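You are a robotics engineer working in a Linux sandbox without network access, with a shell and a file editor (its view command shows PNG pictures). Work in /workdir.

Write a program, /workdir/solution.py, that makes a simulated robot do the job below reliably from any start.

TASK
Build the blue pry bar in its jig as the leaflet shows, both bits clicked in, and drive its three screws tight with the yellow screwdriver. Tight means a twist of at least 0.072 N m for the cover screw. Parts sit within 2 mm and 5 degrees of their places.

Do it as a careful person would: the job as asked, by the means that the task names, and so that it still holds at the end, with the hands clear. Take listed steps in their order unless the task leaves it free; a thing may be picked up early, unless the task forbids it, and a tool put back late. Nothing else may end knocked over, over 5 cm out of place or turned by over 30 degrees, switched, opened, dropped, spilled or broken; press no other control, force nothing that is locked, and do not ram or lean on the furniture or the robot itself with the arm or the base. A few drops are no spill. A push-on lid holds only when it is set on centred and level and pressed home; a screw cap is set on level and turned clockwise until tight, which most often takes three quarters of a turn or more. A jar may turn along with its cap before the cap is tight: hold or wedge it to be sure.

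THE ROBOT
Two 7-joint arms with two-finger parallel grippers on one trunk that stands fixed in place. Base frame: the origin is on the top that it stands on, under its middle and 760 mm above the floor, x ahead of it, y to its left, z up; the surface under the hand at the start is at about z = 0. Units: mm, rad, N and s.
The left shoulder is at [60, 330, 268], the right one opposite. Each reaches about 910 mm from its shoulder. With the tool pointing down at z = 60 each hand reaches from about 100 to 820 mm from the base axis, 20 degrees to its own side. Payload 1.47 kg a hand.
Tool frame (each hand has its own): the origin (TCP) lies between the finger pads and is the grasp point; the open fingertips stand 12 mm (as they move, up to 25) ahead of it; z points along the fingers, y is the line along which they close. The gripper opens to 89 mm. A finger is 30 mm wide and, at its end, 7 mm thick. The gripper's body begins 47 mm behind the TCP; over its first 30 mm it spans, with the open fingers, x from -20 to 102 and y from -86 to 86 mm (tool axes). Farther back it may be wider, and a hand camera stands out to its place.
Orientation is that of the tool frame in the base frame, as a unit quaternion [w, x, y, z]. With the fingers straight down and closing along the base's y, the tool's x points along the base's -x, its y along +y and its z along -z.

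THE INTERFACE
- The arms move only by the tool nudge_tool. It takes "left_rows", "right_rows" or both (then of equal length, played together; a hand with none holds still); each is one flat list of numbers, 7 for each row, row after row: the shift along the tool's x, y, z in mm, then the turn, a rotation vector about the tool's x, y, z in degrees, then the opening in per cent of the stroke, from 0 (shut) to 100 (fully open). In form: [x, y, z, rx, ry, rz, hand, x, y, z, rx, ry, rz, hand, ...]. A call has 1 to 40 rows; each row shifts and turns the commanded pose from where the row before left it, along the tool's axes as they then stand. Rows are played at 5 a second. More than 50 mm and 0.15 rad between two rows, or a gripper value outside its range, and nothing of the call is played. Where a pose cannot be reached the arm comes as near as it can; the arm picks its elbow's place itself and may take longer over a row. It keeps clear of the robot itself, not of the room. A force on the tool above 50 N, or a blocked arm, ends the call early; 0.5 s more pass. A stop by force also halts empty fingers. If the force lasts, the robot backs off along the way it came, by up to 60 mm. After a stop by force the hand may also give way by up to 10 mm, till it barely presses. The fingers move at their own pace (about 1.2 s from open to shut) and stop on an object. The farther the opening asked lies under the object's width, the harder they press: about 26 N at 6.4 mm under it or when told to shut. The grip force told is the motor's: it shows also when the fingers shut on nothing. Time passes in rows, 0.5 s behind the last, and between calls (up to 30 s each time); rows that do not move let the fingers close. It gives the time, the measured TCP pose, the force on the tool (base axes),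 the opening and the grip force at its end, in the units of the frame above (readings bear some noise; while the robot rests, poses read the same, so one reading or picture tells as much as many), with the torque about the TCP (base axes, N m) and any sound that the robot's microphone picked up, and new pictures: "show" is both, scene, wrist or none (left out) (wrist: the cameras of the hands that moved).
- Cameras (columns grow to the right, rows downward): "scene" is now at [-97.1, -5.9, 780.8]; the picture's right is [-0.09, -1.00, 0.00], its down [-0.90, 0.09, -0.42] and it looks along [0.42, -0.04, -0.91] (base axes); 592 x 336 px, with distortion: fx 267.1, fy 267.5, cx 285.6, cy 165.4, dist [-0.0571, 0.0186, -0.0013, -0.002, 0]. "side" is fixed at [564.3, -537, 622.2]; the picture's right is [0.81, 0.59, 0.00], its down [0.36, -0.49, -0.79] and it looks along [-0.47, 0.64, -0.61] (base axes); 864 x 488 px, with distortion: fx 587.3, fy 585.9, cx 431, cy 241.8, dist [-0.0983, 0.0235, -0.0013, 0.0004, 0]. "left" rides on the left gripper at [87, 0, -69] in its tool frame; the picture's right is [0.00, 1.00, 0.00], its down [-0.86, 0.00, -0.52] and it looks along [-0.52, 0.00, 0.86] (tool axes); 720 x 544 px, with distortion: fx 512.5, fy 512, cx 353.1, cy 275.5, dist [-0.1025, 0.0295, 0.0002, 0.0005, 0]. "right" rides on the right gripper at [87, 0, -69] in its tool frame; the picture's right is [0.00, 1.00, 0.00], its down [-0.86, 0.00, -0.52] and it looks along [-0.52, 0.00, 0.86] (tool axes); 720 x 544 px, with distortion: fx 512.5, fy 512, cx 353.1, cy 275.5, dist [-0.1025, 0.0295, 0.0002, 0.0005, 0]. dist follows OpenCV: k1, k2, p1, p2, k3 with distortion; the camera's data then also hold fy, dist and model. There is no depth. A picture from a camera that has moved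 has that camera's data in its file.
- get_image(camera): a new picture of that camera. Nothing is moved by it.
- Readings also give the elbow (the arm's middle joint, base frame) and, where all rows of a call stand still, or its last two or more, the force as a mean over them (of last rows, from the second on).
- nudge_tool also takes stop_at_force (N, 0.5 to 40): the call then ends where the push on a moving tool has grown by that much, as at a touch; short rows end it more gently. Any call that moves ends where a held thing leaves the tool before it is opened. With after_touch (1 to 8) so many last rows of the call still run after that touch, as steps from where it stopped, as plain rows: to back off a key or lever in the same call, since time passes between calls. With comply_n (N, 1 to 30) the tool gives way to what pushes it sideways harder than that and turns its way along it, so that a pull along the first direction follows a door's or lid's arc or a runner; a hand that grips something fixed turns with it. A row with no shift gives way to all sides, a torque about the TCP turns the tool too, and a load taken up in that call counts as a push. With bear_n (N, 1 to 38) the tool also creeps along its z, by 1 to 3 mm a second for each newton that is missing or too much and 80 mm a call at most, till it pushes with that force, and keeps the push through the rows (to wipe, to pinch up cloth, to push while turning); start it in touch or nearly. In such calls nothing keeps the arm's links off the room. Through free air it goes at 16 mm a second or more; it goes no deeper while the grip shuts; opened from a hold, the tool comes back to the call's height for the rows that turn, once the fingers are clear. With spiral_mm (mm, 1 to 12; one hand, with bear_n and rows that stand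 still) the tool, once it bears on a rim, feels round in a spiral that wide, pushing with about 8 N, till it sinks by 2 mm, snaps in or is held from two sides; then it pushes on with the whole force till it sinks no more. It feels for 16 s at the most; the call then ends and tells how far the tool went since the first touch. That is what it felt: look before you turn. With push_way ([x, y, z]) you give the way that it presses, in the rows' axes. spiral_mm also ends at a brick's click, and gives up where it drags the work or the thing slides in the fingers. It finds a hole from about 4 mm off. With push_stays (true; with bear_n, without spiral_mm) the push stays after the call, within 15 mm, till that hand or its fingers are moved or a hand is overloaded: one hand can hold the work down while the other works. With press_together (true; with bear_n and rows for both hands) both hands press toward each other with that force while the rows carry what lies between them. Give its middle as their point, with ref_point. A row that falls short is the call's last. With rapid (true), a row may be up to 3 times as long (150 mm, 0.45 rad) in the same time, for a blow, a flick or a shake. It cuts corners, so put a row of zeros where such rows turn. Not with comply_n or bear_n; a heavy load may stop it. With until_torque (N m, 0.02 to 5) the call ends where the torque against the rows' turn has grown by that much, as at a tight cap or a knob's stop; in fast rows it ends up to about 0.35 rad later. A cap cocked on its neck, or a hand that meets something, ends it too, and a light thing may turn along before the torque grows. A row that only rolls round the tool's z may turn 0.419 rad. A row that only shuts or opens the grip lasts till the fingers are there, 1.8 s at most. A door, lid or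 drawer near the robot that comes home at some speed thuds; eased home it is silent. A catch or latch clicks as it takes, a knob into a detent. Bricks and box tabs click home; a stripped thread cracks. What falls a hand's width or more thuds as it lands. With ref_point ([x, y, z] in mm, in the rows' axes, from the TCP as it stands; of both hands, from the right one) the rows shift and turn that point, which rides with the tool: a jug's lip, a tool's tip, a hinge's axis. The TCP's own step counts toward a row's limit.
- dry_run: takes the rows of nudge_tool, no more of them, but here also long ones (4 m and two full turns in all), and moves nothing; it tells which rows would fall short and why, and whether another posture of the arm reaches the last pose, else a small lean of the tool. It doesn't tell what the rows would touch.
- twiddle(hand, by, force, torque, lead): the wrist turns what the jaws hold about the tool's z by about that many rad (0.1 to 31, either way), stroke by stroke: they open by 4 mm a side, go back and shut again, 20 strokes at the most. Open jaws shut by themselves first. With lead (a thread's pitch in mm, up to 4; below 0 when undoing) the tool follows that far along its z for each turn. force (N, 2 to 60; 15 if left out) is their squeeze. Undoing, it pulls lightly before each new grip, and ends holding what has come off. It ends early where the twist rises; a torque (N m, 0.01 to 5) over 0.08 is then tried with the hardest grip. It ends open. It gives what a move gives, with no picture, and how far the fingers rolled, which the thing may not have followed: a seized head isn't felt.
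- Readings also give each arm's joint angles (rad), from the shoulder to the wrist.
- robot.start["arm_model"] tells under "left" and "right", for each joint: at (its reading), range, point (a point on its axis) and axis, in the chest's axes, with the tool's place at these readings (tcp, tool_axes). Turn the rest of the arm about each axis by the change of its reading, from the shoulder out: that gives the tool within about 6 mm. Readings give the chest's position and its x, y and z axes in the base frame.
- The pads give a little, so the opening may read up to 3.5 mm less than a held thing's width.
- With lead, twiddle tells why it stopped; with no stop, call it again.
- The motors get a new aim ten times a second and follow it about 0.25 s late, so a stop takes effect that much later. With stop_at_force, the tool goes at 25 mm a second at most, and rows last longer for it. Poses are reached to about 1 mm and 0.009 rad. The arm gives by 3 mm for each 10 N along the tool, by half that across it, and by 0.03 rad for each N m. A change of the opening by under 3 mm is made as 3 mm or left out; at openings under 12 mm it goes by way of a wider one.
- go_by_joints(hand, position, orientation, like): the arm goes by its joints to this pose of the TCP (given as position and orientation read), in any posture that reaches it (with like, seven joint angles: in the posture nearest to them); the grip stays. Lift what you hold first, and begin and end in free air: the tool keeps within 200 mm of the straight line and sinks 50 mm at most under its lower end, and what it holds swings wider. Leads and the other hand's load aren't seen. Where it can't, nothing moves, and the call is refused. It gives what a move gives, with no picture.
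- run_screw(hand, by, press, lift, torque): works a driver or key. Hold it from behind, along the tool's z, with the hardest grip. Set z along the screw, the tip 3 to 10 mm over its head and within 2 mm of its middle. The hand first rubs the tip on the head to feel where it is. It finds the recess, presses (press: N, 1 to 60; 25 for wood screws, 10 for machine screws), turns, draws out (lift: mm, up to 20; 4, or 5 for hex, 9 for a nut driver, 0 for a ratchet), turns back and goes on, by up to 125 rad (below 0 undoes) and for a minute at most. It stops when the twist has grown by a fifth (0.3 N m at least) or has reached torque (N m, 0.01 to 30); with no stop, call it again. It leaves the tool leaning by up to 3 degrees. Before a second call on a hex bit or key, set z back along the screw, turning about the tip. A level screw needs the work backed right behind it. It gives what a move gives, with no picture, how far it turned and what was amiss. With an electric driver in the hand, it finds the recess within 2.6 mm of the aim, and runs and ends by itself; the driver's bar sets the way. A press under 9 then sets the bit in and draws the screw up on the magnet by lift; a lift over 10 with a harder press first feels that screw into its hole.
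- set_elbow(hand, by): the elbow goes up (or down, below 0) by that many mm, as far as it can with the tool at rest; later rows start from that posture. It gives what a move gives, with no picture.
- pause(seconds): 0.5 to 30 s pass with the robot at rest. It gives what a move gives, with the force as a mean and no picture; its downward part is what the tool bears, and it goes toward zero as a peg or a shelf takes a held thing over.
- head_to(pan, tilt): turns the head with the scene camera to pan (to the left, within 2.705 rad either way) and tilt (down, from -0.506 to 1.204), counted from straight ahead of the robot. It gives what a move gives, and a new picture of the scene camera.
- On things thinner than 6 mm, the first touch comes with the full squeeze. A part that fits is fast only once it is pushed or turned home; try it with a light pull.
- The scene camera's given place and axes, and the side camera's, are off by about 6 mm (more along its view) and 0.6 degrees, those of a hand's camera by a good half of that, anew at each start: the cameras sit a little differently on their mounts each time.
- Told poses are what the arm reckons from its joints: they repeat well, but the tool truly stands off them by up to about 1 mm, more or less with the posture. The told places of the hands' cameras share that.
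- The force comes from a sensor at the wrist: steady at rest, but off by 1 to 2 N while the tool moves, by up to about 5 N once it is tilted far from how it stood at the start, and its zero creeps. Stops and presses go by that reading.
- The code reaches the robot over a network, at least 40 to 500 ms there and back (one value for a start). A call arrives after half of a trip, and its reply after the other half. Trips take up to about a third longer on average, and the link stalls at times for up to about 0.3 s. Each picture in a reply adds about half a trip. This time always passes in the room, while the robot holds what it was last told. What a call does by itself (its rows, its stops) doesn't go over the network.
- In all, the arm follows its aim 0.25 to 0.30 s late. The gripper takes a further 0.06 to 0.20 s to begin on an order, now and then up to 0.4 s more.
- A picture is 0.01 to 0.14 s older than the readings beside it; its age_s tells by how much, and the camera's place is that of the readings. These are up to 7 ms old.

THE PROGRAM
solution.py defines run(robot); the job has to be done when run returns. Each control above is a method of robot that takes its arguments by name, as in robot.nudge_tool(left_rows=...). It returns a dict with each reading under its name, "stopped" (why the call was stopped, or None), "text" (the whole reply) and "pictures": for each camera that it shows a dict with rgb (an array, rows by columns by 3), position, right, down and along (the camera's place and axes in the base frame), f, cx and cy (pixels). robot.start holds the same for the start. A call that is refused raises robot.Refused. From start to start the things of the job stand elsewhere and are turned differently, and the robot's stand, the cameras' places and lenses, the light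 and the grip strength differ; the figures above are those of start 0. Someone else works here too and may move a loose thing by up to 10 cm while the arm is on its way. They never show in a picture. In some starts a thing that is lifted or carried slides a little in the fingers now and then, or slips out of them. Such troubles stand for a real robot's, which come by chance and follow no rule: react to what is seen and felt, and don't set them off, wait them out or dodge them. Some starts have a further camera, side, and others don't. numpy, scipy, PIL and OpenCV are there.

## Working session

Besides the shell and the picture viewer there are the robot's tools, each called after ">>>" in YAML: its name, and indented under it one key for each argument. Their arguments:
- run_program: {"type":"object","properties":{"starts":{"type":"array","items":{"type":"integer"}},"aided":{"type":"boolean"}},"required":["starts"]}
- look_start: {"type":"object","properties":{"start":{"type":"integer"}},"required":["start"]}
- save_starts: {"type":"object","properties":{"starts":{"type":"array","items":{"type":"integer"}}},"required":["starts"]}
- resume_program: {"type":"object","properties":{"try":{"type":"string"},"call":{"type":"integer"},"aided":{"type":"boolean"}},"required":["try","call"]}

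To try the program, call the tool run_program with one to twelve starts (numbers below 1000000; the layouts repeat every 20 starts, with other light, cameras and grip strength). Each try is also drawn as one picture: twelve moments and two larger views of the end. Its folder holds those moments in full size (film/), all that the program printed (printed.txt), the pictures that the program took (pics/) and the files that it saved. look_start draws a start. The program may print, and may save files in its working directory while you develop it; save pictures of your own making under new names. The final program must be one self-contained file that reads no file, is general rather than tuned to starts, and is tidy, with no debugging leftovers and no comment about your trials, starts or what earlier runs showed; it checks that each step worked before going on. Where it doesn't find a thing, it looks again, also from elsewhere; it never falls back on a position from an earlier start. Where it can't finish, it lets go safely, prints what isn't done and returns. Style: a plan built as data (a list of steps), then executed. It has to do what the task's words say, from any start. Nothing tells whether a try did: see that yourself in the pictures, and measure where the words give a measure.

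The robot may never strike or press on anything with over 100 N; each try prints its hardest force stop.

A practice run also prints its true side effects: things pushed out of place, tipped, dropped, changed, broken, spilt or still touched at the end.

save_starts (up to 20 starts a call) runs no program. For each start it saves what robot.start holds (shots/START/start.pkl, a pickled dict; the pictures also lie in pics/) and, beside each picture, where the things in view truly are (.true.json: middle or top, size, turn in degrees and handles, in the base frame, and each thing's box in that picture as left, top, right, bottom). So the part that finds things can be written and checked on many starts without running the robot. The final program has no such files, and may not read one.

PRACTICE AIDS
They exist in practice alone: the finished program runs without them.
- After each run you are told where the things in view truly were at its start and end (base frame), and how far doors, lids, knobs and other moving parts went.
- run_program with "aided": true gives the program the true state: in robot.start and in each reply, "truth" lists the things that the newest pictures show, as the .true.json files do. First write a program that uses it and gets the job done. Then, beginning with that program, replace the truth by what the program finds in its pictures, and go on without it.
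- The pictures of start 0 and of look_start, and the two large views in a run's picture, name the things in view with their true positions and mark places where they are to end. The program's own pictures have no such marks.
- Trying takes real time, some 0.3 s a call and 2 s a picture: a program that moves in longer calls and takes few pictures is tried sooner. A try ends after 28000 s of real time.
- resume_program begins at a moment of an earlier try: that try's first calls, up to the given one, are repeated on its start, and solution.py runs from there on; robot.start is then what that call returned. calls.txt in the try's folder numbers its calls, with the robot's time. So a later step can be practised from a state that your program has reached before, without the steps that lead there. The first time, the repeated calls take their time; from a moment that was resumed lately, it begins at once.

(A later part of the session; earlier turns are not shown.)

```bash
cd /workdir; cat dev/m_head.py dev/m_motion.py dev/m_fallen.py
```

```text
import copy

import cv2
import numpy as np
from scipy.spatial import ConvexHull
from scipy.spatial.transform import Rotation


# ---------------------------------------------------------------- poses (4 x 4 matrices; mm and degrees)

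def rot(axis, degrees):
    return Rotation.from_euler(axis, degrees, degrees=True).as_matrix()


def turn(vector):
    """The rotation matrix of a rotation vector in degrees."""
    return Rotation.from_rotvec(np.array(vector, float), degrees=True).as_matrix()


def turn_of(R):
    return Rotation.from_matrix(R).as_rotvec(degrees=True)


def pose(p=(0, 0, 0), R=None):
    T = np.eye(4)
    T[:3, 3] = p
    if R is not None:
        T[:3, :3] = R
    return T


def flat(x, y, z, yaw=0.):
    return pose((x, y, z), rot('z', yaw))


def inv(T):
    return pose(-T[:3, :3].T @ T[:3, 3], T[:3, :3].T)


def carry(T, points):
    return np.asarray(points, float) @ T[:3, :3].T + T[:3, 3]


def raised(T, dz):
    return pose((0, 0, dz)) @ T


def norm(v):
    return np.linalg.norm(v, axis=-1)


def unit(v):
    v = np.asarray(v, float)
    return v / np.maximum(norm(v), 1e-9)[..., None]


def wrap(degrees):
    return (degrees + 180.) % 360. - 180.


def bearing(v):
    return float(np.degrees(np.arctan2(v[1], v[0])))


def angle(a, b):
    return float(np.degrees(np.arccos(np.clip(unit(a) @ unit(b), -1, 1))))


def steps(reach, step):
    """Evenly spaced values from -reach to reach, 0 among them."""
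    n = int(np.ceil(reach / step))
    return np.arange(-n, n + 1) * float(step)


UP = np.array([0., 0., 1.])


# ---------------------------------------------------------------- moving a hand

class Trouble(Exception):
    """A step did not work."""


FLIP = np.diag([1., -1., -1.])
SHOULDERS = {'left': np.array([60., 330., 268.]), 'right': np.array([60., -330., 268.])}
MOUNT = pose((87, 0, -69), rot('y', -31.17) @ rot('z', 90))
STROKE = 88.9
HAND_CORNERS = [(x, side * y, z) for x, y, z in ((-15, 25, 25), (15, 25, 25), (-20, 86, -47), (20, 86, -47), (102, 25, -47))
                for side in (-1, 1)]
LANDING = np.diag([.35] * 3 + [.13] * 3) ** 2


def pointing_down(yaw, lean=0.):
    """Tool axes with the camera toward yaw; lean swings the fingers toward that side."""
    return rot('z', yaw) @ rot('y', -lean) @ FLIP


def heading(R):
    """The yaw of pointing_down that is nearest to these tool axes."""
    _, _, z, w = Rotation.from_matrix(R @ FLIP).as_quat()
    return wrap(np.degrees(2 * np.arctan2(z, w)))


class Hand:
    """One arm. Rows count from the commanded pose, which is not told, so it is kept here as aim.

    load names the thing in its fingers, held is that thing's pose in the tool frame, source the pose it lay at.
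    """

    def __init__(self, robot, name):
        self.robot, self.name, self.shoulder = robot, name, SHOULDERS[name]
        self.side = 1 if name == 'left' else -1
        self.mount, self.tint, self.opening = MOUNT, None, STROKE
        self.load = self.held = self.source = None
        self.parked, self.leaflet = False, np.inf
        self.read(robot.start)
        self.reset()

    def read(self, reply):
        w, x, y, z = reply[self.name + '_orientation']
        self.at = pose(reply[self.name + '_position'], Rotation.from_quat([x, y, z, w]).as_matrix())
        self.gap = reply[self.name + '_finger_gap']
        self.force = np.array(reply[self.name + '_wrist_force'])
        self.joints = np.array(reply[self.name + '_joint angles'])
        self.reply = reply

    def radius(self, p):
        return float(norm((p - self.shoulder)[:2]))

    def station(self, way, radius, z):
        """The pose, fingers down, at this bearing toward the hand's own side and this radius from its shoulder."""
        return flat(*self.shoulder[:2], z, way * self.side) @ pose((radius, 0, 0), FLIP)

    def twist(self, T):
        """How far the camera's side is turned from pointing away from the shoulder."""
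        return wrap(heading(T[:3, :3]) - bearing(T[:3, 3] - self.shoulder))

    def room(self, *poses):
        """About how many mm the arm has to spare at the worst of these poses."""
        spare = []
        for T in poses:
            tcp, body, wrist, camera = carry(T, [(0, 0, 0), (0, 0, -130), (0, 0, -247), (102, 0, -69)])
            x, _, z = carry(T, HAND_CORNERS).T
            other = (body - self.shoulder * (1, -1, 1))[:2]
            spare += [self.radius(body) - np.interp(tcp[2], (45, 105, 210), (194, 178, 154)),
                      self.radius(wrist) - np.interp(wrist[2], (190, 290, 457), (215, 185, 150)),
                      norm(other) - np.interp(abs(other[1]), (15, 70), (169, 144)) - np.interp(tcp[2], (105, 210), (0, 28)),
                      (self.leaflet + .72 * z - x).min(),
                      min(norm((camera - self.shoulder * (1, y, 1))[:2]) for y in (-1, 1)) - 110,
                      norm(camera[:2]) - 100, norm(body[:2]) - 125, 715 - self.radius(wrist), 2 * (168 - abs(self.twist(T))),
                      640 - np.hypot(self.radius(wrist) - 76, wrist[2] - self.shoulder[2])]
        return float(min(spare))

    def posture(self, T):
        """Joint angles near those that reach T with the elbow up."""
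        out = T[:3, 3] - 247 * T[:3, 2] - self.shoulder
        r, z = norm(out[:2]) - 76, out[2]
        d = np.clip(np.hypot(r, z), 150, 640)
        lift = np.pi / 2 - np.arctan2(z, r) - np.arccos((297.7 ** 2 + d * d - 351.2 ** 2) / (2 * 297.7 * d)) - .177
        bend = np.arccos((d * d - 297.7 ** 2 - 351.2 ** 2) / (2 * 297.7 * 351.2)) + .4
        roll = np.radians(np.clip(self.twist(T), -170, 170))
        return [float(a) for a in (-self.side * np.radians(bearing(out)), lift, 0, bend, 0, np.pi - lift - bend, self.side * roll)]

    def path(self, A, B, step=45., swing=8.):
        """Poses on the straight way from A to B, turning the way round that the wrist allows."""
        ends = [bearing(T[:3, 3] - self.shoulder) + self.twist(T) for T in (A, B)]
        if abs(ends[1] - ends[0]) > 345:
            ends[1] = ends[0] + wrap(ends[1] - ends[0])
        first, last = (rot('z', -h) @ T[:3, :3] for h, T in zip(ends, (A, B)))
        tilt, shift = turn_of(last @ first.T), B[:3, 3] - A[:3, 3]
        n = int(np.ceil(max(1, norm(shift) / step, (abs(ends[1] - ends[0]) + norm(tilt)) / swing)))
        return [pose(A[:3, 3] + shift * t, rot('z', ends[0] + (ends[1] - ends[0]) * t) @ turn(tilt * t) @ first)
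                for t in np.arange(1, n + 1) / n]

    def rows(self, start, poses):
        rows = []
        for T in poses:
            D = inv(start) @ T
            rows += [*D[:3, 3], *turn_of(D[:3, :3]), 100 * self.opening / STROKE]
            start = T
        return {self.name + '_rows': [float(v) for v in rows]}

    def play(self, poses, free=True, **options):
        """Plays up to 40 poses and says whether the last was reached; free means that nothing is touched."""
        start, goal = self.aim, poses[-1]
        self.read(self.robot.nudge_tool(**self.rows(start, poses), **options))
        stopped = self.reply['stopped'] or 'out of reach' in self.reply['text']
        if stopped:
            way = unit(goal[:3, 3] - start[:3, 3])
            goal = pose(way * ((self.at - goal)[:3, 3] @ way)) @ goal
            self.doubt[:3, :3] += 2 * np.outer(way, way)
        self.follow(goal, free and not stopped)
        if 'now the measured' in self.reply['text']:
            self.reset()
        return not stopped

    def follow(self, goal, weigh):
        """Takes goal as the new aim; a Kalman filter mends it from where the tool came to rest."""
        shift = (goal - self.aim)[:3, 3]
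        F = np.eye(6)
        F[:3, 3:] = np.radians(np.cross(np.eye(3), shift)).T
        self.aim, self.doubt = goal, F @ self.doubt @ F.T + LANDING / 300
        miss = np.r_[(self.at - goal)[:3, 3], turn_of(self.at[:3, :3] @ goal[:3, :3].T)]
        if norm(miss[:3]) > 3 or norm(miss[3:]) > 1.5:
            self.reset()
        elif weigh and norm(shift) > 1:
            gain = self.doubt @ np.linalg.inv(self.doubt + LANDING)
            self.doubt = self.doubt - gain @ self.doubt
            mend = gain @ miss
            self.aim = pose(goal[:3, 3] + mend[:3], turn(mend[3:]) @ goal[:3, :3])

    def reset(self):
        self.aim, self.doubt = self.at, 2 * LANDING

    def go(self, *goals, step=45., swing=8., **options):
        """Goes through these poses in straight lines."""
        poses = []
        for goal in goals:
            poses += self.path(poses[-1] if poses else self.aim, goal, step, swing)
        poses.append(poses[-1])
        while poses:
            part, poses = poses[:40], poses[40:]
            if not self.play(part, **({} if poses else options)):
                raise Trouble(f'the {self.name} hand stopped short: {self.reply["stopped"] or "out of reach"}')

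    def feel(self, goal, force, step=1.2):
        """Goes slowly toward goal until it touches something; gives how many mm short it came to rest."""
        shift = goal[:3, 3] - self.aim[:3, 3]
        self.play(self.path(self.aim, goal, max(step, norm(shift) / 38)) + [goal], False, stop_at_force=force)
        return float((goal - self.at)[:3, 3] @ unit(shift))

    def land(self, goal, point, within):
        """Rises a little and comes down again, till this point of the tool is so near its place at goal."""
        for _ in range(8):
            miss = (carry(goal, point) - carry(self.at, point)) * (1, 1, 0)
            if norm(miss) < within:
                return
            aim = pose(.7 * miss) @ self.aim
            self.go(raised(aim, 2), aim)

    def swing_to(self, T):
        """Goes to T by the joints, elbow up; for high, free air only."""
        x, y, z, w = Rotation.from_matrix(T[:3, :3]).as_quat()
        self.read(self.robot.go_by_joints(hand=self.name, position=[float(v) for v in T[:3, 3]],
                                          orientation=[float(v) for v in (w, x, y, z)], like=self.posture(T)))
        self.reset()

    def unwind(self):
        """Rolls the wrist half way back from wherever a turn has left it."""
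        roll = self.side * np.degrees(self.joints[6]) / 2
        self.play([self.aim @ pose(R=rot('z', roll * t)) for t in (.2, .4, .6, .8, 1, 1)])

    def grip(self, opening):
        self.opening = opening
        self.play([self.aim] * 2, False)

    def let_go(self, margin):
        self.grip(min(self.gap + margin, STROKE))
        self.load = None

    def view(self):
        return View(self.reply['pictures'][self.name], self.at, self.gap, self.mount, self.tint)

    def look(self, *goals):
        self.go(*goals or [self.aim], show='wrist')
        return self.view()


# ---------------------------------------------------------------- finding a thing that lies anyhow

def loose(kind, middle, thickness=0):
    """The thing's shape with the edges of its underside; middle is a frame in it whose x runs along it."""
    s = copy.deepcopy(SHAPES[kind])
    s.middle = pose(middle, rot('y', -90) if kind == 'screw' else None)
    s.length, s.width = np.ptp(carry(inv(s.middle), s.corners), axis=0)[:2]
    s.round = kind.split()[-1] in ('screw', 'bit', 'screwdriver')
    if thickness:
        e = s.edges[s.edges[:, 2] <= thickness] * (1, 1, 0, 1, 1, 0, 1, 1, -1, 1, 1, -1, 1)
        s.edges = np.vstack([s.edges, e[(kind != 'core') | (abs(e[:, 0] - 25) > 30) | (abs(e[:, 1]) > 10)]])
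    if kind == 'core':
        s.spots = s.spots[::-1]
    if kind == 'clip':
        s.edges[:, 6:12] = 0
    if s.round:
        s.spots = [(colour, np.unique(spots * abs(s.middle[:3, 0]), axis=0)) for colour, spots in s.spots]
    return s


LOOSE = {'back plate': loose('back plate', (0, 0, 2), 4), 'core': loose('core', (8, 0, 3), 6),
         'cover plate': loose('cover plate', (0, 0, 1.5), 3), 'clip': loose('clip', (8, 0, 3)),
         'red bit': loose('red bit', (-2, 0, 0)), 'green bit': loose('green bit', (-2, 0, 0)),
         'screw': loose('screw', (0, 0, 9)), 'screwdriver': loose('screwdriver', (60, 0, 0))}


def changes(view, earlier):
    """How plainly each pixel differs from an earlier picture that was taken from the same place (0 to 1)."""
    ground = carry(view.camera, offsets((.5, .1), (.4, .1), None, None, None, None)[:, :3] + UP) - view.camera[:3, 3]
    ground = view.camera[:3, 3] + ground * (10 - view.camera[2, 3]) / ground[:, 2:]
    warp = cv2.findHomography(earlier.project(ground), view.project(ground))[0]
    then = cv2.warpPerspective(earlier.smooth, warp, view.rgb.shape[1::-1], borderMode=cv2.BORDER_REPLICATE)
    now, then = (np.sqrt(cv2.GaussianBlur(image, (0, 0), .8) + 10) for image in (view.smooth, then))
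    then *= np.median(now / then, (0, 1))
    beyond = np.maximum(now - cv2.dilate(then, None), cv2.erode(then, None) - now).clip(0)
    return cv2.dilate(ramp(norm(beyond), .5, 1.5), None)


def at_pixels(image, view, points):
    uv = np.rint(view.project(points)).astype(int).clip(0, view.size - 1)
    return image[uv[..., 1], uv[..., 0]]


def voted(views, score, centres):
    """For each of these points, the mean of score(view, indices) over the pictures that show it."""
    total, count = np.zeros((2, len(centres)))
    for view in views:
        seen = at_pixels(view.open_pixels(), view, centres).nonzero()[0]
        if len(seen):
            total[seen] += np.sqrt(score(view, seen).clip(0))
            count[seen] += 1
    return (total / (count + .25)) ** 2


def colour_votes(views, shape, R, p):
    def score(view, k):
        shares = []
        for name, spots in shape.spots:
            points = spots[::1 + len(spots) // 9] @ R[k].transpose(0, 2, 1) + p[k, None]
            has = at_pixels(view.colour_map(name.split()[-1]), view, points).mean(1)
            shares.append(1 - has if name.startswith('not') else has)
        return np.sqrt(shares[0] * agreement(shares, [name for name, _ in shape.spots]))
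    return voted(views, score, p + R @ shape.middle[:3, 3])


def edge_votes(views, shape, R, p, blur):
    edges = shape.edges[np.random.default_rng(0).permutation(len(shape.edges))[:400]]
    middles = p + R @ shape.middle[:3, 3]

    def score(view, k):
        eye = np.einsum('kji,kj->ki', R[k], view.camera[:3, 3] - p[k])
        a, b = (eye @ n.T >= (edges[:, :3] * n).sum(1) for n in (edges[:, 6:9], edges[:, 9:12]))
        i, j = ((a != b) | (a & b & (edges[:, 12] > 0))).nonzero()
        points, tangents = np.einsum('nij,nkj->kni', R[k[i]], edges[j, :6].reshape(-1, 2, 3))
        uv = view.project(p[k[i]] + points)
        way = facing((view.project(p[k[i]] + points + .1 * tangents) - uv)[:, ::-1] * (-1, 1))
        u, v = np.rint(uv).astype(int).clip(0, view.size - 1).T
        pixel = np.median(norm(view.camera[:3, 3] - middles[k])) / view.focus[0]
        maps = view.edge_maps(int(np.clip(round(blur / pixel), 1, 6)))
        value = maps[way, v, u] - .5 * maps[(way + 4) % 8, v, u]
        return np.bincount(i, value, len(k)) / (np.bincount(i, minlength=len(k)) + 3)
    return voted(views, score, middles)


def evolve(views, shape, R, p, others=()):
    """Scores these poses, varies the best of each kind and scores again, ever more finely; gives (score, pose)."""
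    rng, (along, middle) = np.random.default_rng(0), shape.middle[:3, [0, 3]].T
    swing = 115 / np.where(abs(along) > .5, shape.width, shape.length)
    for blur in np.sqrt(shape.length / 16) * np.array([1.3, 1.1, .9, .7, .6, .5, .4, .3]):
        order = np.argsort(-edge_votes(views, shape, R, p, blur) * colour_votes(views, shape, R, p))
        kinds = np.c_[3 * (p + R @ middle) / shape.length, 1.5 * R @ along, R[:, 2, 2] * (not shape.round)]
        counts, best = {}, []
        for k in order[:6000]:
            key = tuple(np.rint(kinds[k]))
            counts[key] = counts.get(key, 0) + 1
            if counts[key] <= 8 and len(best) < 250:
                best.append((counts[key], k))
        leaders = [pose(p[k], R[k]) for count, k in best if count == 1]
        R, p = (a[[k for _, k in best]].repeat(16, 0) for a in (R, p))
        noise = rng.normal(0, blur, (len(p), 6)) * (rng.random((len(p), 6)) < .6)
        noise[::16] = 0
        varied = R @ turn(noise[:, 3:] * swing)
        R, p = varied, p + 1.3 * noise[:, :3] + (R - varied) @ middle
    found = [fitted(views, shape, T, np.r_[2, 2, 2, swing], others) for T in leaders[:12]]
    return sorted(found, key=lambda f: -f[0])


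def fitted(views, shape, T, sigma, others=()):
    """The pose near T that fits those of the pictures that show it, with its score."""
    views = [view for view in views if view.sees(carry(T, shape.middle[None, :3, 3]))[0]]
    T = refine(views, shape, T, sigma, others, (3, 2, 2))[0] if views else T

    def share(view, _):
        away = matches(view, shape, T, 2, others)[3]
        return np.array([(abs(away) < 1.2).sum() / (len(away) + 5)])
    R, p = T[None, :3, :3], T[None, :3, 3]
    return float(voted(views, share, p + R @ shape.middle[:3, 3])[0] * colour_votes(views, shape, R, p)[0]), T


def rummage(views, shape, area, others=(), count=150000):
    """Poses of any tilt that the thing may have in these pictures, as (score, pose), the best first."""
    rng, (colour, spots) = np.random.default_rng(0), shape.spots[0]
    cells = np.stack(np.meshgrid(np.arange(*area[:2], 2.), np.arange(*area[2:], 2.), np.arange(2, 50, 3.)), -1).reshape(-1, 3)
    likely = voted(views, lambda view, k: at_pixels(view.colour_map(colour), view, cells[k]), cells) ** 5 + 1e-12
    angles = rng.uniform(0, 360, count), rng.normal(0, 1200 / shape.length, count), rng.uniform(0, 360, count)
    R = Rotation.from_euler('xyz', np.transpose(angles), degrees=True).as_matrix() @ shape.middle[:3, :3].T
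    p = cells[rng.choice(len(cells), count, p=likely / likely.sum())] + rng.uniform(-1, 1, (count, 3))
    p -= np.einsum('kij,kj->ki', R, spots[rng.integers(len(spots), size=count)])
    best = np.argsort(-colour_votes(views, shape, R, p))[:count // 5]
    return evolve(views, shape, R[best], p[best], others)
```

>>> run_program:
  starts: [13]
  aided: true

```text
start 13: the program ran to its end; ended at 257 s after 103 calls; force stops 0; side effects: none; picture: runs/031_start13/film.png
truly, at the start (base frame, mm): pry bar jig middle [235.0, -150.0, 15.0], turned -90.0 degrees; pry bar back plate middle [238.0, 118.0, 24.0], turned -85.0 degrees; pry bar core middle [280.0, 116.0, 19.0], turned -85.0 degrees; pry bar cover plate middle [321.0, 126.0, 17.0], turned -85.0 degrees; pocket clip middle [190.0, 183.0, 19.0], turned -85.0 degrees; red banded bit middle [195.0, 129.0, 19.0], turned -85.0 degrees; green banded bit middle [197.0, 98.0, 19.0], turned -85.0 degrees; cover screw middle [200.0, 65.0, 18.0], turned -85.0 degrees; cover screw middle [203.0, 37.0, 18.0], turned -85.0 degrees; cover screw middle [206.0, 9.0, 18.0], turned -85.0 degrees; pry bar leaflet middle [475.0, -50.0, 133.0], turned -90.0 degrees; steel parts dish middle [360.0, 355.0, 21.0], turned -90.0 degrees; parts board middle [259.0, 114.0, 11.0], turned -85.0 degrees; cross screwdriver middle [327.0, -213.0, 15.0], turned -91.0 degrees; wallet middle [660.0, 120.0, 9.0], turned -83.0 degrees; vernier calliper middle [219.0, 402.0, 3.0], turned -90.0 degrees
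truly, at the end (base frame, mm): pry bar jig middle [235.0, -150.0, 15.0], turned -90.0 degrees; pry bar back plate middle [238.0, 118.0, 24.0], turned -85.0 degrees; pry bar core middle [280.0, 116.0, 19.0], turned -85.0 degrees; pry bar cover plate middle [321.0, 126.0, 17.0], turned -85.0 degrees; pocket clip middle [190.0, 183.0, 19.0], turned -85.0 degrees; red banded bit middle [195.0, 129.0, 19.0], turned -85.0 degrees; green banded bit middle [197.0, 98.0, 19.0], turned -85.0 degrees; cover screw middle [200.0, 65.0, 18.0], turned -85.0 degrees; cover screw middle [203.0, 37.0, 18.0], turned -85.0 degrees; cover screw middle [206.0, 9.0, 18.0], turned -85.0 degrees; pry bar leaflet middle [475.0, -50.0, 133.0], turned -90.0 degrees; parts board middle [259.0, 114.0, 11.0], turned -85.0 degrees; cross screwdriver middle [327.0, -213.0, 15.0], turned -91.0 degrees
truly, parts that move: calliper slide slides from 0 (shut) to 100 (open) mm: -0 at the start, -0 to -0 on the way, -0 at the end
solution.py:1885: UserWarning: Gimbal lock detected. Setting third angle to zero since it is not possible to uniquely determine all angles.
  dbg(label, 'room', room, offer)
The pry bar is built.
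```

```bash
cd /workdir; cut -c1-420 runs/031_start13/dbg.txt; ls runs/031_start13/pics | head -30
```

```text
#0 == step 0 ('left', 'side', <function <lambda> at 0x7fde77738400>, [30, 15, 8, 4, 2, 1, 0, -1]) cpu 0
#5 side room 54.51 [273.8 21.7 183.6|180.0 45.0 80.0]
#7 giver at [0.5 0.2 -0.2|-0.3 -0.2 0.0] [1.2, -0.5, -0.5, 2.8, 0.9, 0.5, 1.4]
#11   gap 30 short 1.09 [0.3 0.4 -1.1|0.0 0.0 -0.2] [-0.3, 0.1, -0.3] None [] [1.0, -0.8, -0.2, 3.0, 0.8, 0.4, -1.2]
#12   gap 15 short 0.60 [-0.1 -0.0 -0.6|0.0 0.0 -0.2] [-0.2, 0.0, -0.2] None [] [1.1, -0.7, -0.2, 3.0, 0.8, 0.3, -1.2]
#13   gap 8 short 0.82 [0.1 0.0 -0.8|0.1 0.0 -0.3] [-0.3, -0.1, -0.2] None [] [1.2, -0.7, -0.2, 3.0, 0.9, 0.2, -1.3]
#14   gap 4 short 1.01 [0.0 -0.2 -1.0|0.1 0.0 -0.3] [-0.4, -0.1, -0.4] None [] [1.2, -0.7, -0.3, 3.0, 0.9, 0.2, -1.3]
#15   gap 2 short 1.34 [0.3 0.5 -1.3|0.0 0.0 -0.2] [-0.3, 0.0, 0.0] None [] [1.2, -0.7, -0.3, 3.0, 0.9, 0.2, -1.3]
#16   gap 1 short 1.09 [0.4 0.3 -1.1|0.2 -0.0 -0.3] [-0.2, 0.0, -0.1] None [] [1.2, -0.7, -0.3, 3.0, 0.9, 0.2, -1.3]
#17   gap 0 short 0.67 [0.1 -0.3 -0.7|0.2 -0.0 -0.3] [-0.3, -0.3, -0.2] None [] [1.2, -0.7, -0.3, 3.0, 0.9, 0.2, -1.3]
#18   gap -1 short 1.74 [0.1 -0.3 -1.7|0.2 -0.0 -0.3] [-0.2, -0.1, -0.2] None [] [1.2, -0.7, -0.3, 3.0, 0.9, 0.2, -1.3]
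#25 == step 1 ('right', 'side2', <function <lambda> at 0x7fde777384a0>, [30, 15, 8, 4, 2, 1, 0, -1]) cpu 1
#31 side2 room 44.57 [270.0 -22.0 183.6|180.0 45.0 -90.0]
#33 giver at [-0.2 0.0 0.2|0.0 -0.4 0.1] [1.4, -0.7, -0.6, 2.9, 0.7, 0.2, 1.7]
#37   gap 30 short 0.92 [0.3 0.3 -0.9|-0.1 -0.0 0.1] [-0.2, 0.0, 0.2] None [] [0.9, -0.7, -0.2, 2.9, 0.9, 0.6, 1.6]
#38   gap 15 short 0.44 [-0.0 0.2 -0.4|-0.2 -0.1 0.2] [-0.2, 0.2, 0.3] None [] [1.0, -0.7, -0.2, 2.9, 0.9, 0.5, 1.6]
#39   gap 8 short 0.79 [-0.4 -0.3 -0.8|-0.2 -0.1 0.2] [-0.2, 0.3, 0.3] None [] [1.0, -0.6, -0.2, 2.9, 1.0, 0.5, 1.6]
#40   gap 4 short 0.97 [0.3 0.0 -1.0|-0.1 -0.0 0.1] [-0.3, 0.0, 0.4] None [] [1.0, -0.6, -0.2, 2.9, 1.0, 0.5, 1.6]
#41   gap 2 short 0.50 [-0.3 0.3 -0.5|-0.2 -0.1 0.2] [-0.2, 0.3, 0.3] None [] [1.0, -0.6, -0.2, 2.9, 1.0, 0.5, 1.5]
#42   gap 1 short 0.71 [0.6 0.4 -0.7|-0.2 -0.1 0.2] [-0.2, 0.2, 0.3] None [] [1.0, -0.6, -0.2, 2.9, 1.0, 0.5, 1.5]
#43   gap 0 short 0.87 [-0.3 -0.6 -0.9|-0.2 -0.1 0.2] [0.0, 0.2, 0.4] None [] [1.0, -0.6, -0.2, 2.9, 1.0, 0.4, 1.5]
#44   gap -1 short 0.53 [-0.2 -0.3 -0.5|-0.2 -0.1 0.2] [-0.2, 0.2, 0.2] None [] [1.0, -0.6, -0.2, 2.9, 1.0, 0.4, 1.5]
#51 == step 2 ('left', 'end', <function <lambda> at 0x7fde77738540>, [30, 15, 8, 4, 2, 1, 0, -1]) cpu 1
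#57 end room 2.81 [270.0 25.2 190.0|90.0 90.0 0.0]
#59 giver at [-0.2 0.5 0.1|-0.0 -0.1 0.1] [1.7, -1.6, -1.7, 3.0, 0.6, -0.0, 0.8]
#63   gap 30 short 0.01 [0.6 0.1 -0.0|0.1 0.2 0.1] [-0.4, -0.2, -0.2] None [] [0.9, -0.2, -0.7, 3.0, 1.7, 1.4, -2.8]
#64   gap 15 short -0.50 [0.6 0.0 0.5|0.1 0.2 0.1] [-0.4, -0.2, -0.3] None [] [0.9, -0.2, -0.7, 3.0, 1.8, 1.4, -2.9]
#65   gap 8 short -0.20 [0.7 0.2 0.2|0.1 0.2 0.1] [-0.2, -0.1, -0.3] None [] [0.9, -0.2, -0.7, 2.9, 1.8, 1.4, -2.9]
#66   gap 4 short 0.00 [0.7 0.3 -0.0|0.1 0.2 0.1] [-0.2, -0.3, -0.4] None [] [0.9, -0.1, -0.7, 2.9, 1.8, 1.4, -2.9]
#67   gap 2 short -0.10 [0.6 0.1 0.1|0.1 0.2 0.1] [-0.3, -0.2, -0.2] None [] [0.9, -0.1, -0.7, 2.9, 1.8, 1.4, -2.9]
#68   gap 1 short -0.60 [0.7 0.2 0.6|0.1 0.2 0.1] [-0.2, -0.2, -0.3] None [] [0.9, -0.1, -0.7, 2.9, 1.8, 1.4, -2.9]
#69   gap 0 short -0.20 [0.8 0.1 0.2|0.1 0.2 0.1] [-0.3, -0.1, -0.3] None [] [0.9, -0.1, -0.7, 2.9, 1.8, 1.4, -2.9]
#70   gap -1 short -0.70 [0.6 0.8 0.7|0.1 0.2 0.1] [-0.3, -0.2, -0.5] None [] [1.0, -0.1, -0.7, 2.9, 1.8, 1.4, -2.9]
#77 == step 3 ('right', 'end2', <function <lambda> at 0x7fde777385e0>, [30, 15, 8, 4, 2, 1, 0, -1]) cpu 1
#83 end2 room 2.81 [270.0 -25.2 190.0|-90.0 -90.0 0.0]
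#85 giver at [-0.3 -0.9 0.1|-0.0 0.3 -0.1] [1.7, -1.6, -1.7, 3.0, 0.6, -0.0, -2.3]
#89   gap 30 short 0.70 [-0.5 -0.6 -0.7|-0.1 0.1 0.0] [-0.3, -0.3, 0.4] None [] [0.6, -0.2, -0.5, 3.0, 1.7, 1.5, -2.8]
#90   gap 15 short -0.20 [-0.5 -0.2 0.2|-0.1 0.1 0.0] [-0.3, 0.1, 0.5] None [] [0.6, -0.1, -0.4, 3.0, 1.8, 1.4, -2.8]
#91   gap 8 short 0.80 [-0.4 -1.1 -0.8|-0.2 0.0 0.0] [-0.4, -0.1, 0.5] None [] [0.7, -0.1, -0.4, 3.0, 1.8, 1.4, -2.8]
#92   gap 4 short 0.40 [-0.4 -0.1 -0.4|-0.2 0.0 0.0] [-0.4, -0.2, 0.4] None [] [0.7, -0.1, -0.4, 3.0, 1.8, 1.4, -2.9]
#93   gap 2 short 0.30 [-0.2 -0.7 -0.3|-0.1 0.1 0.0] [-0.4, -0.1, 0.5] None [] [0.7, -0.1, -0.4, 2.9, 1.8, 1.4, -2.9]
#94   gap 1 short 0.40 [-0.2 -1.2 -0.4|-0.1 0.1 0.0] [-0.3, 0.0, 0.5] None [] [0.7, -0.1, -0.4, 2.9, 1.8, 1.4, -2.9]
#95   gap 0 short 0.20 [-0.4 -0.1 -0.2|-0.1 0.1 0.0] [-0.2, 0.0, 0.4] None [] [0.7, -0.1, -0.4, 2.9, 1.8, 1.4, -2.9]
#96   gap -1 short 0.30 [-0.5 -0.6 -0.3|-0.1 0.1 0.0] [-0.3, -0.1, 0.6] None [] [0.7, -0.1, -0.4, 2.9, 1.8, 1.4, -2.9]
000_left.json
000_left.png
000_right.json
000_right.png
000_scene.json
000_scene.png
000_side.json
000_side.png
013_right.json
013_right.png
025_right.json
025_right.png
025_scene.json
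025_scene.png
049_left.json
049_left.png
060_left.json
060_left.png
060_scene.json
060_scene.png
082_right.json
082_right.png
093_right.json
093_right.png
093_scene.json
093_scene.png
114_left.json
114_left.png
124_left.json
124_left.png
```

```bash
cd /workdir; cat dev/tools.py; cat dev/edit.py; python3 -c "
import cv2,numpy as np
ims=[cv2.imread('runs/031_start13/pics/'+n) for n in ['025_right.png','060_left.png','093_right.png','124_left.png']]
ims=[cv2.resize(i,(540,408)) for i in ims]
cv2.imwrite('/tmp/a.png',np.vstack([np.hstack(ims[:2]),np.hstack(ims[2:])]))"
```

```text
import pickle,glob,os,sys,json,time
D='/workdir/dev/'
for m in ['m_head','m_shapes','m_vision','m_find','m_fallen','m_motion','m_job']:
    if os.path.exists(D+m+'.py'): exec(compile(open(D+m+'.py').read(),D+m+'.py','exec'))
MOUNT0=pose((87,0,-69),rot('y',-31.17)@rot('z',90))
def told(p):
    U,_,Vt=np.linalg.svd(np.array([p['right'],p['down'],p['along']]).T); return pose(p['position'],U@Vt)
def oldview(f,cam=None,gap=88.9):
    r=pickle.load(open(f,'rb')); p=list(r['pictures'].values())[0]
    v=View(p,told(p)@inv(MOUNT0),gap,MOUNT0,np.zeros(2))
    if cam is not None: v.camera=cam
    return v
def overlay(v,items,scale=2,crop=None,gamma=1):
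    im=cv2.resize((255*(v.rgb/255.)**gamma).astype(np.uint8),None,fx=scale,fy=scale,interpolation=cv2.INTER_CUBIC); allu=[]
    for k,(S,T) in enumerate(items):
        P,Tn=v.edges(S,T,[o for j,o in enumerate(items) if j!=k])
        if not len(P): continue
        uv,n=v.normals(T,P,Tn); a,st=v.seek(uv,n,2)
        for u,ok in zip(uv,(abs(a)<1)&(st>7)):
            cv2.circle(im,tuple(int(x) for x in np.round(((u+.5)*scale-.5)*16)),18,(0,255,0) if ok else (255,0,255),-1,cv2.LINE_AA,4)
        allu.append(uv)
    if crop is not None and allu:
        u=np.vstack(allu)*scale; c=(u.min(0)+u.max(0))/2; w,h=crop
        x0=int(np.clip(c[0]-w/2,0,max(0,im.shape[1]-w))); y0=int(np.clip(c[1]-h/2,0,max(0,im.shape[0]-h))); im=im[y0:y0+h,x0:x0+w]
    return im
def tile(ims,cols,f='/tmp/a.png'):
    h=max(i.shape[0] for i in ims); w=max(i.shape[1] for i in ims); m=np.zeros((h*((len(ims)+cols-1)//cols),w*cols,3),np.uint8)
    for k,i in enumerate(ims): m[k//cols*h:k//cols*h+i.shape[0],k%cols*w:k%cols*w+i.shape[1]]=i
    cv2.imwrite(f,m[:,:,::-1])
def label(im,t):
    im=np.ascontiguousarray(im); cv2.putText(im,t,(4,14),0,.5,(255,255,255),1,cv2.LINE_AA); return im
def show(T): return '[%s | %s]'%(' '.join('%.2f'%x for x in T[:3,3]),' '.join('%.2f'%x for x in Rotation.from_matrix(T[:3,:3]).as_euler('xyz',degrees=True)))
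def runviews(d):
    out=[]
    for f in sorted(glob.glob(d+'/v*.pkl')):
        r=pickle.load(open(f,'rb'))
        for c,p in r['pictures'].items():
            if c not in('left','right'): continue
            p=dict(p,rgb=cv2.imdecode(p['rgb'],1))
            w,x,y,z=r[c+'_orientation']; T=pose(r[c+'_position'],Rotation.from_quat([x,y,z,w]).as_matrix())
            v=View(p,T,r[c+'_finger_gap'],r['mounts'][c],r.get('tints',{}).get(c,np.zeros(2))); v.hand=c; v.n=int(f[-7:-4]); v.told=told(p); v.reply=r; out.append(v)
    return out
def small(im,s): return cv2.resize(im,None,fx=s,fy=s,interpolation=cv2.INTER_AREA)
RUNS=sorted(glob.glob('/workdir/runs/007_*'))+sorted(glob.glob('/workdir/runs/008_*'))
TN={'pry bar jig':('jig',0,0),'pry bar back plate':('back plate',0,0),'pry bar core':('core',13.5,0),'pry bar cover plate':('cover plate',0,0),'pocket clip':('clip',8.4,0),'red banded bit':('red bit',0,3.2),'green banded bit':('green bit',0,3.2),'cover screw':('screw',0,0)}
def truthposes(truth):
    out={}
    for t in truth:
        if t['name'] in TN:
            n,dx,dz=TN[t['name']]
            T=flat(*t['centre'][:2],t['foot_top_z'][0]+dz,t['yaw']+180*(n=='green bit'))@pose((-dx,0,0))
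            if n=='screw': out.setdefault('screws',[]).append(T)
            else: out[n]=T
        elif t['name']=='cross screwdriver' and t['size'][0]>195:
            out['screwdriver']=flat(*t['centre'][:2],15.5,t['yaw'])@pose((-102,0,0))
    return out
def runtruth(d):
    tr=json.load(open(d+'/truth.json')); out=truthposes(tr)
    for f in sorted(glob.glob(d+'/v*.pkl')):
        o=truthposes(pickle.load(open(f,'rb')).get('truth') or [])
        for k,v in o.items():
            if k not in out or (k=='screws' and len(v)>len(out[k])): out[k]=v
    return out
def calviews(d):
    M=pickle.load(open('/workdir/dev/mounts.pkl','rb')); V=runviews(d)
    for v in V: v.camera=v.tool@M[d,v.hand]; v.tint=tint_of([u for u in V if u.hand==v.hand][:2])
    return V
def scatter(sets,xr,yr,size=(700,600),grid=.5):
    im=np.full((size[1],size[0],3),255,np.uint8); f=lambda x,y:(int((x-xr[0])/(xr[1]-xr[0])*size[0]),int((yr[1]-y)/(yr[1]-yr[0])*size[1]))
    for x in np.arange(np.ceil(xr[0]/grid)*grid,xr[1],grid): cv2.line(im,f(x,yr[0]),f(x,yr[1]),(220,220,220)); cv2.putText(im,'%.1f'%x,f(x,yr[0]+.02),0,.4,(0,0,0))
    for y in np.arange(np.ceil(yr[0]/grid)*grid,yr[1],grid): cv2.line(im,f(xr[0],y),f(xr[1],y),(220,220,220)); cv2.putText(im,'%.1f'%y,f(xr[0],y),0,.4,(0,0,0))
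    cols=[(255,0,0),(0,160,0),(0,0,255),(255,160,0),(160,0,200),(0,190,190),(120,70,0),(255,0,200),(0,0,0),(150,150,150),(140,220,0)]
    for k,(n,(x,y)) in enumerate(sets.items()):
        for a,b in zip(x,y): cv2.circle(im,f(a,b),1,cols[k%11],-1)
        cv2.putText(im,n,(40,16+15*k),0,.5,cols[k%11])
    return im

def overviews(V): return [v for v in V if v.tool[2,3]>300 and angle(v.tool[:3,2],-UP)>20][:4]
def dbg(*a): pass
def crop_at(v,p,half=(110,80),scale=3,items=(),gamma=1):
    im=overlay(v,list(items),scale,None,gamma); u=(v.project(np.array(p,float))+.5)*scale
    return label(cv2.getRectSubPix(im,(half[0]*2*scale,half[1]*2*scale),(float(u[0]),float(u[1]))),'#%d'%v.n)
def byn(d): return {v.n:v for v in runviews('/workdir/runs/'+d)}
def sub(f, a, b, many=False):
    f='/workdir/dev/'+f; s=open(f).read(); assert s.count(a)>=1, (f,a); assert many or s.count(a)==1,(f,a,s.count(a)); open(f,'w').write(s.replace(a,b))
def between(f, a, b, new):
    f='/workdir/dev/'+f; s=open(f).read(); i=s.index(a); j=s.index(b,i+1) if b else len(s); open(f,'w').write(s[:i]+new+s[j:])
```

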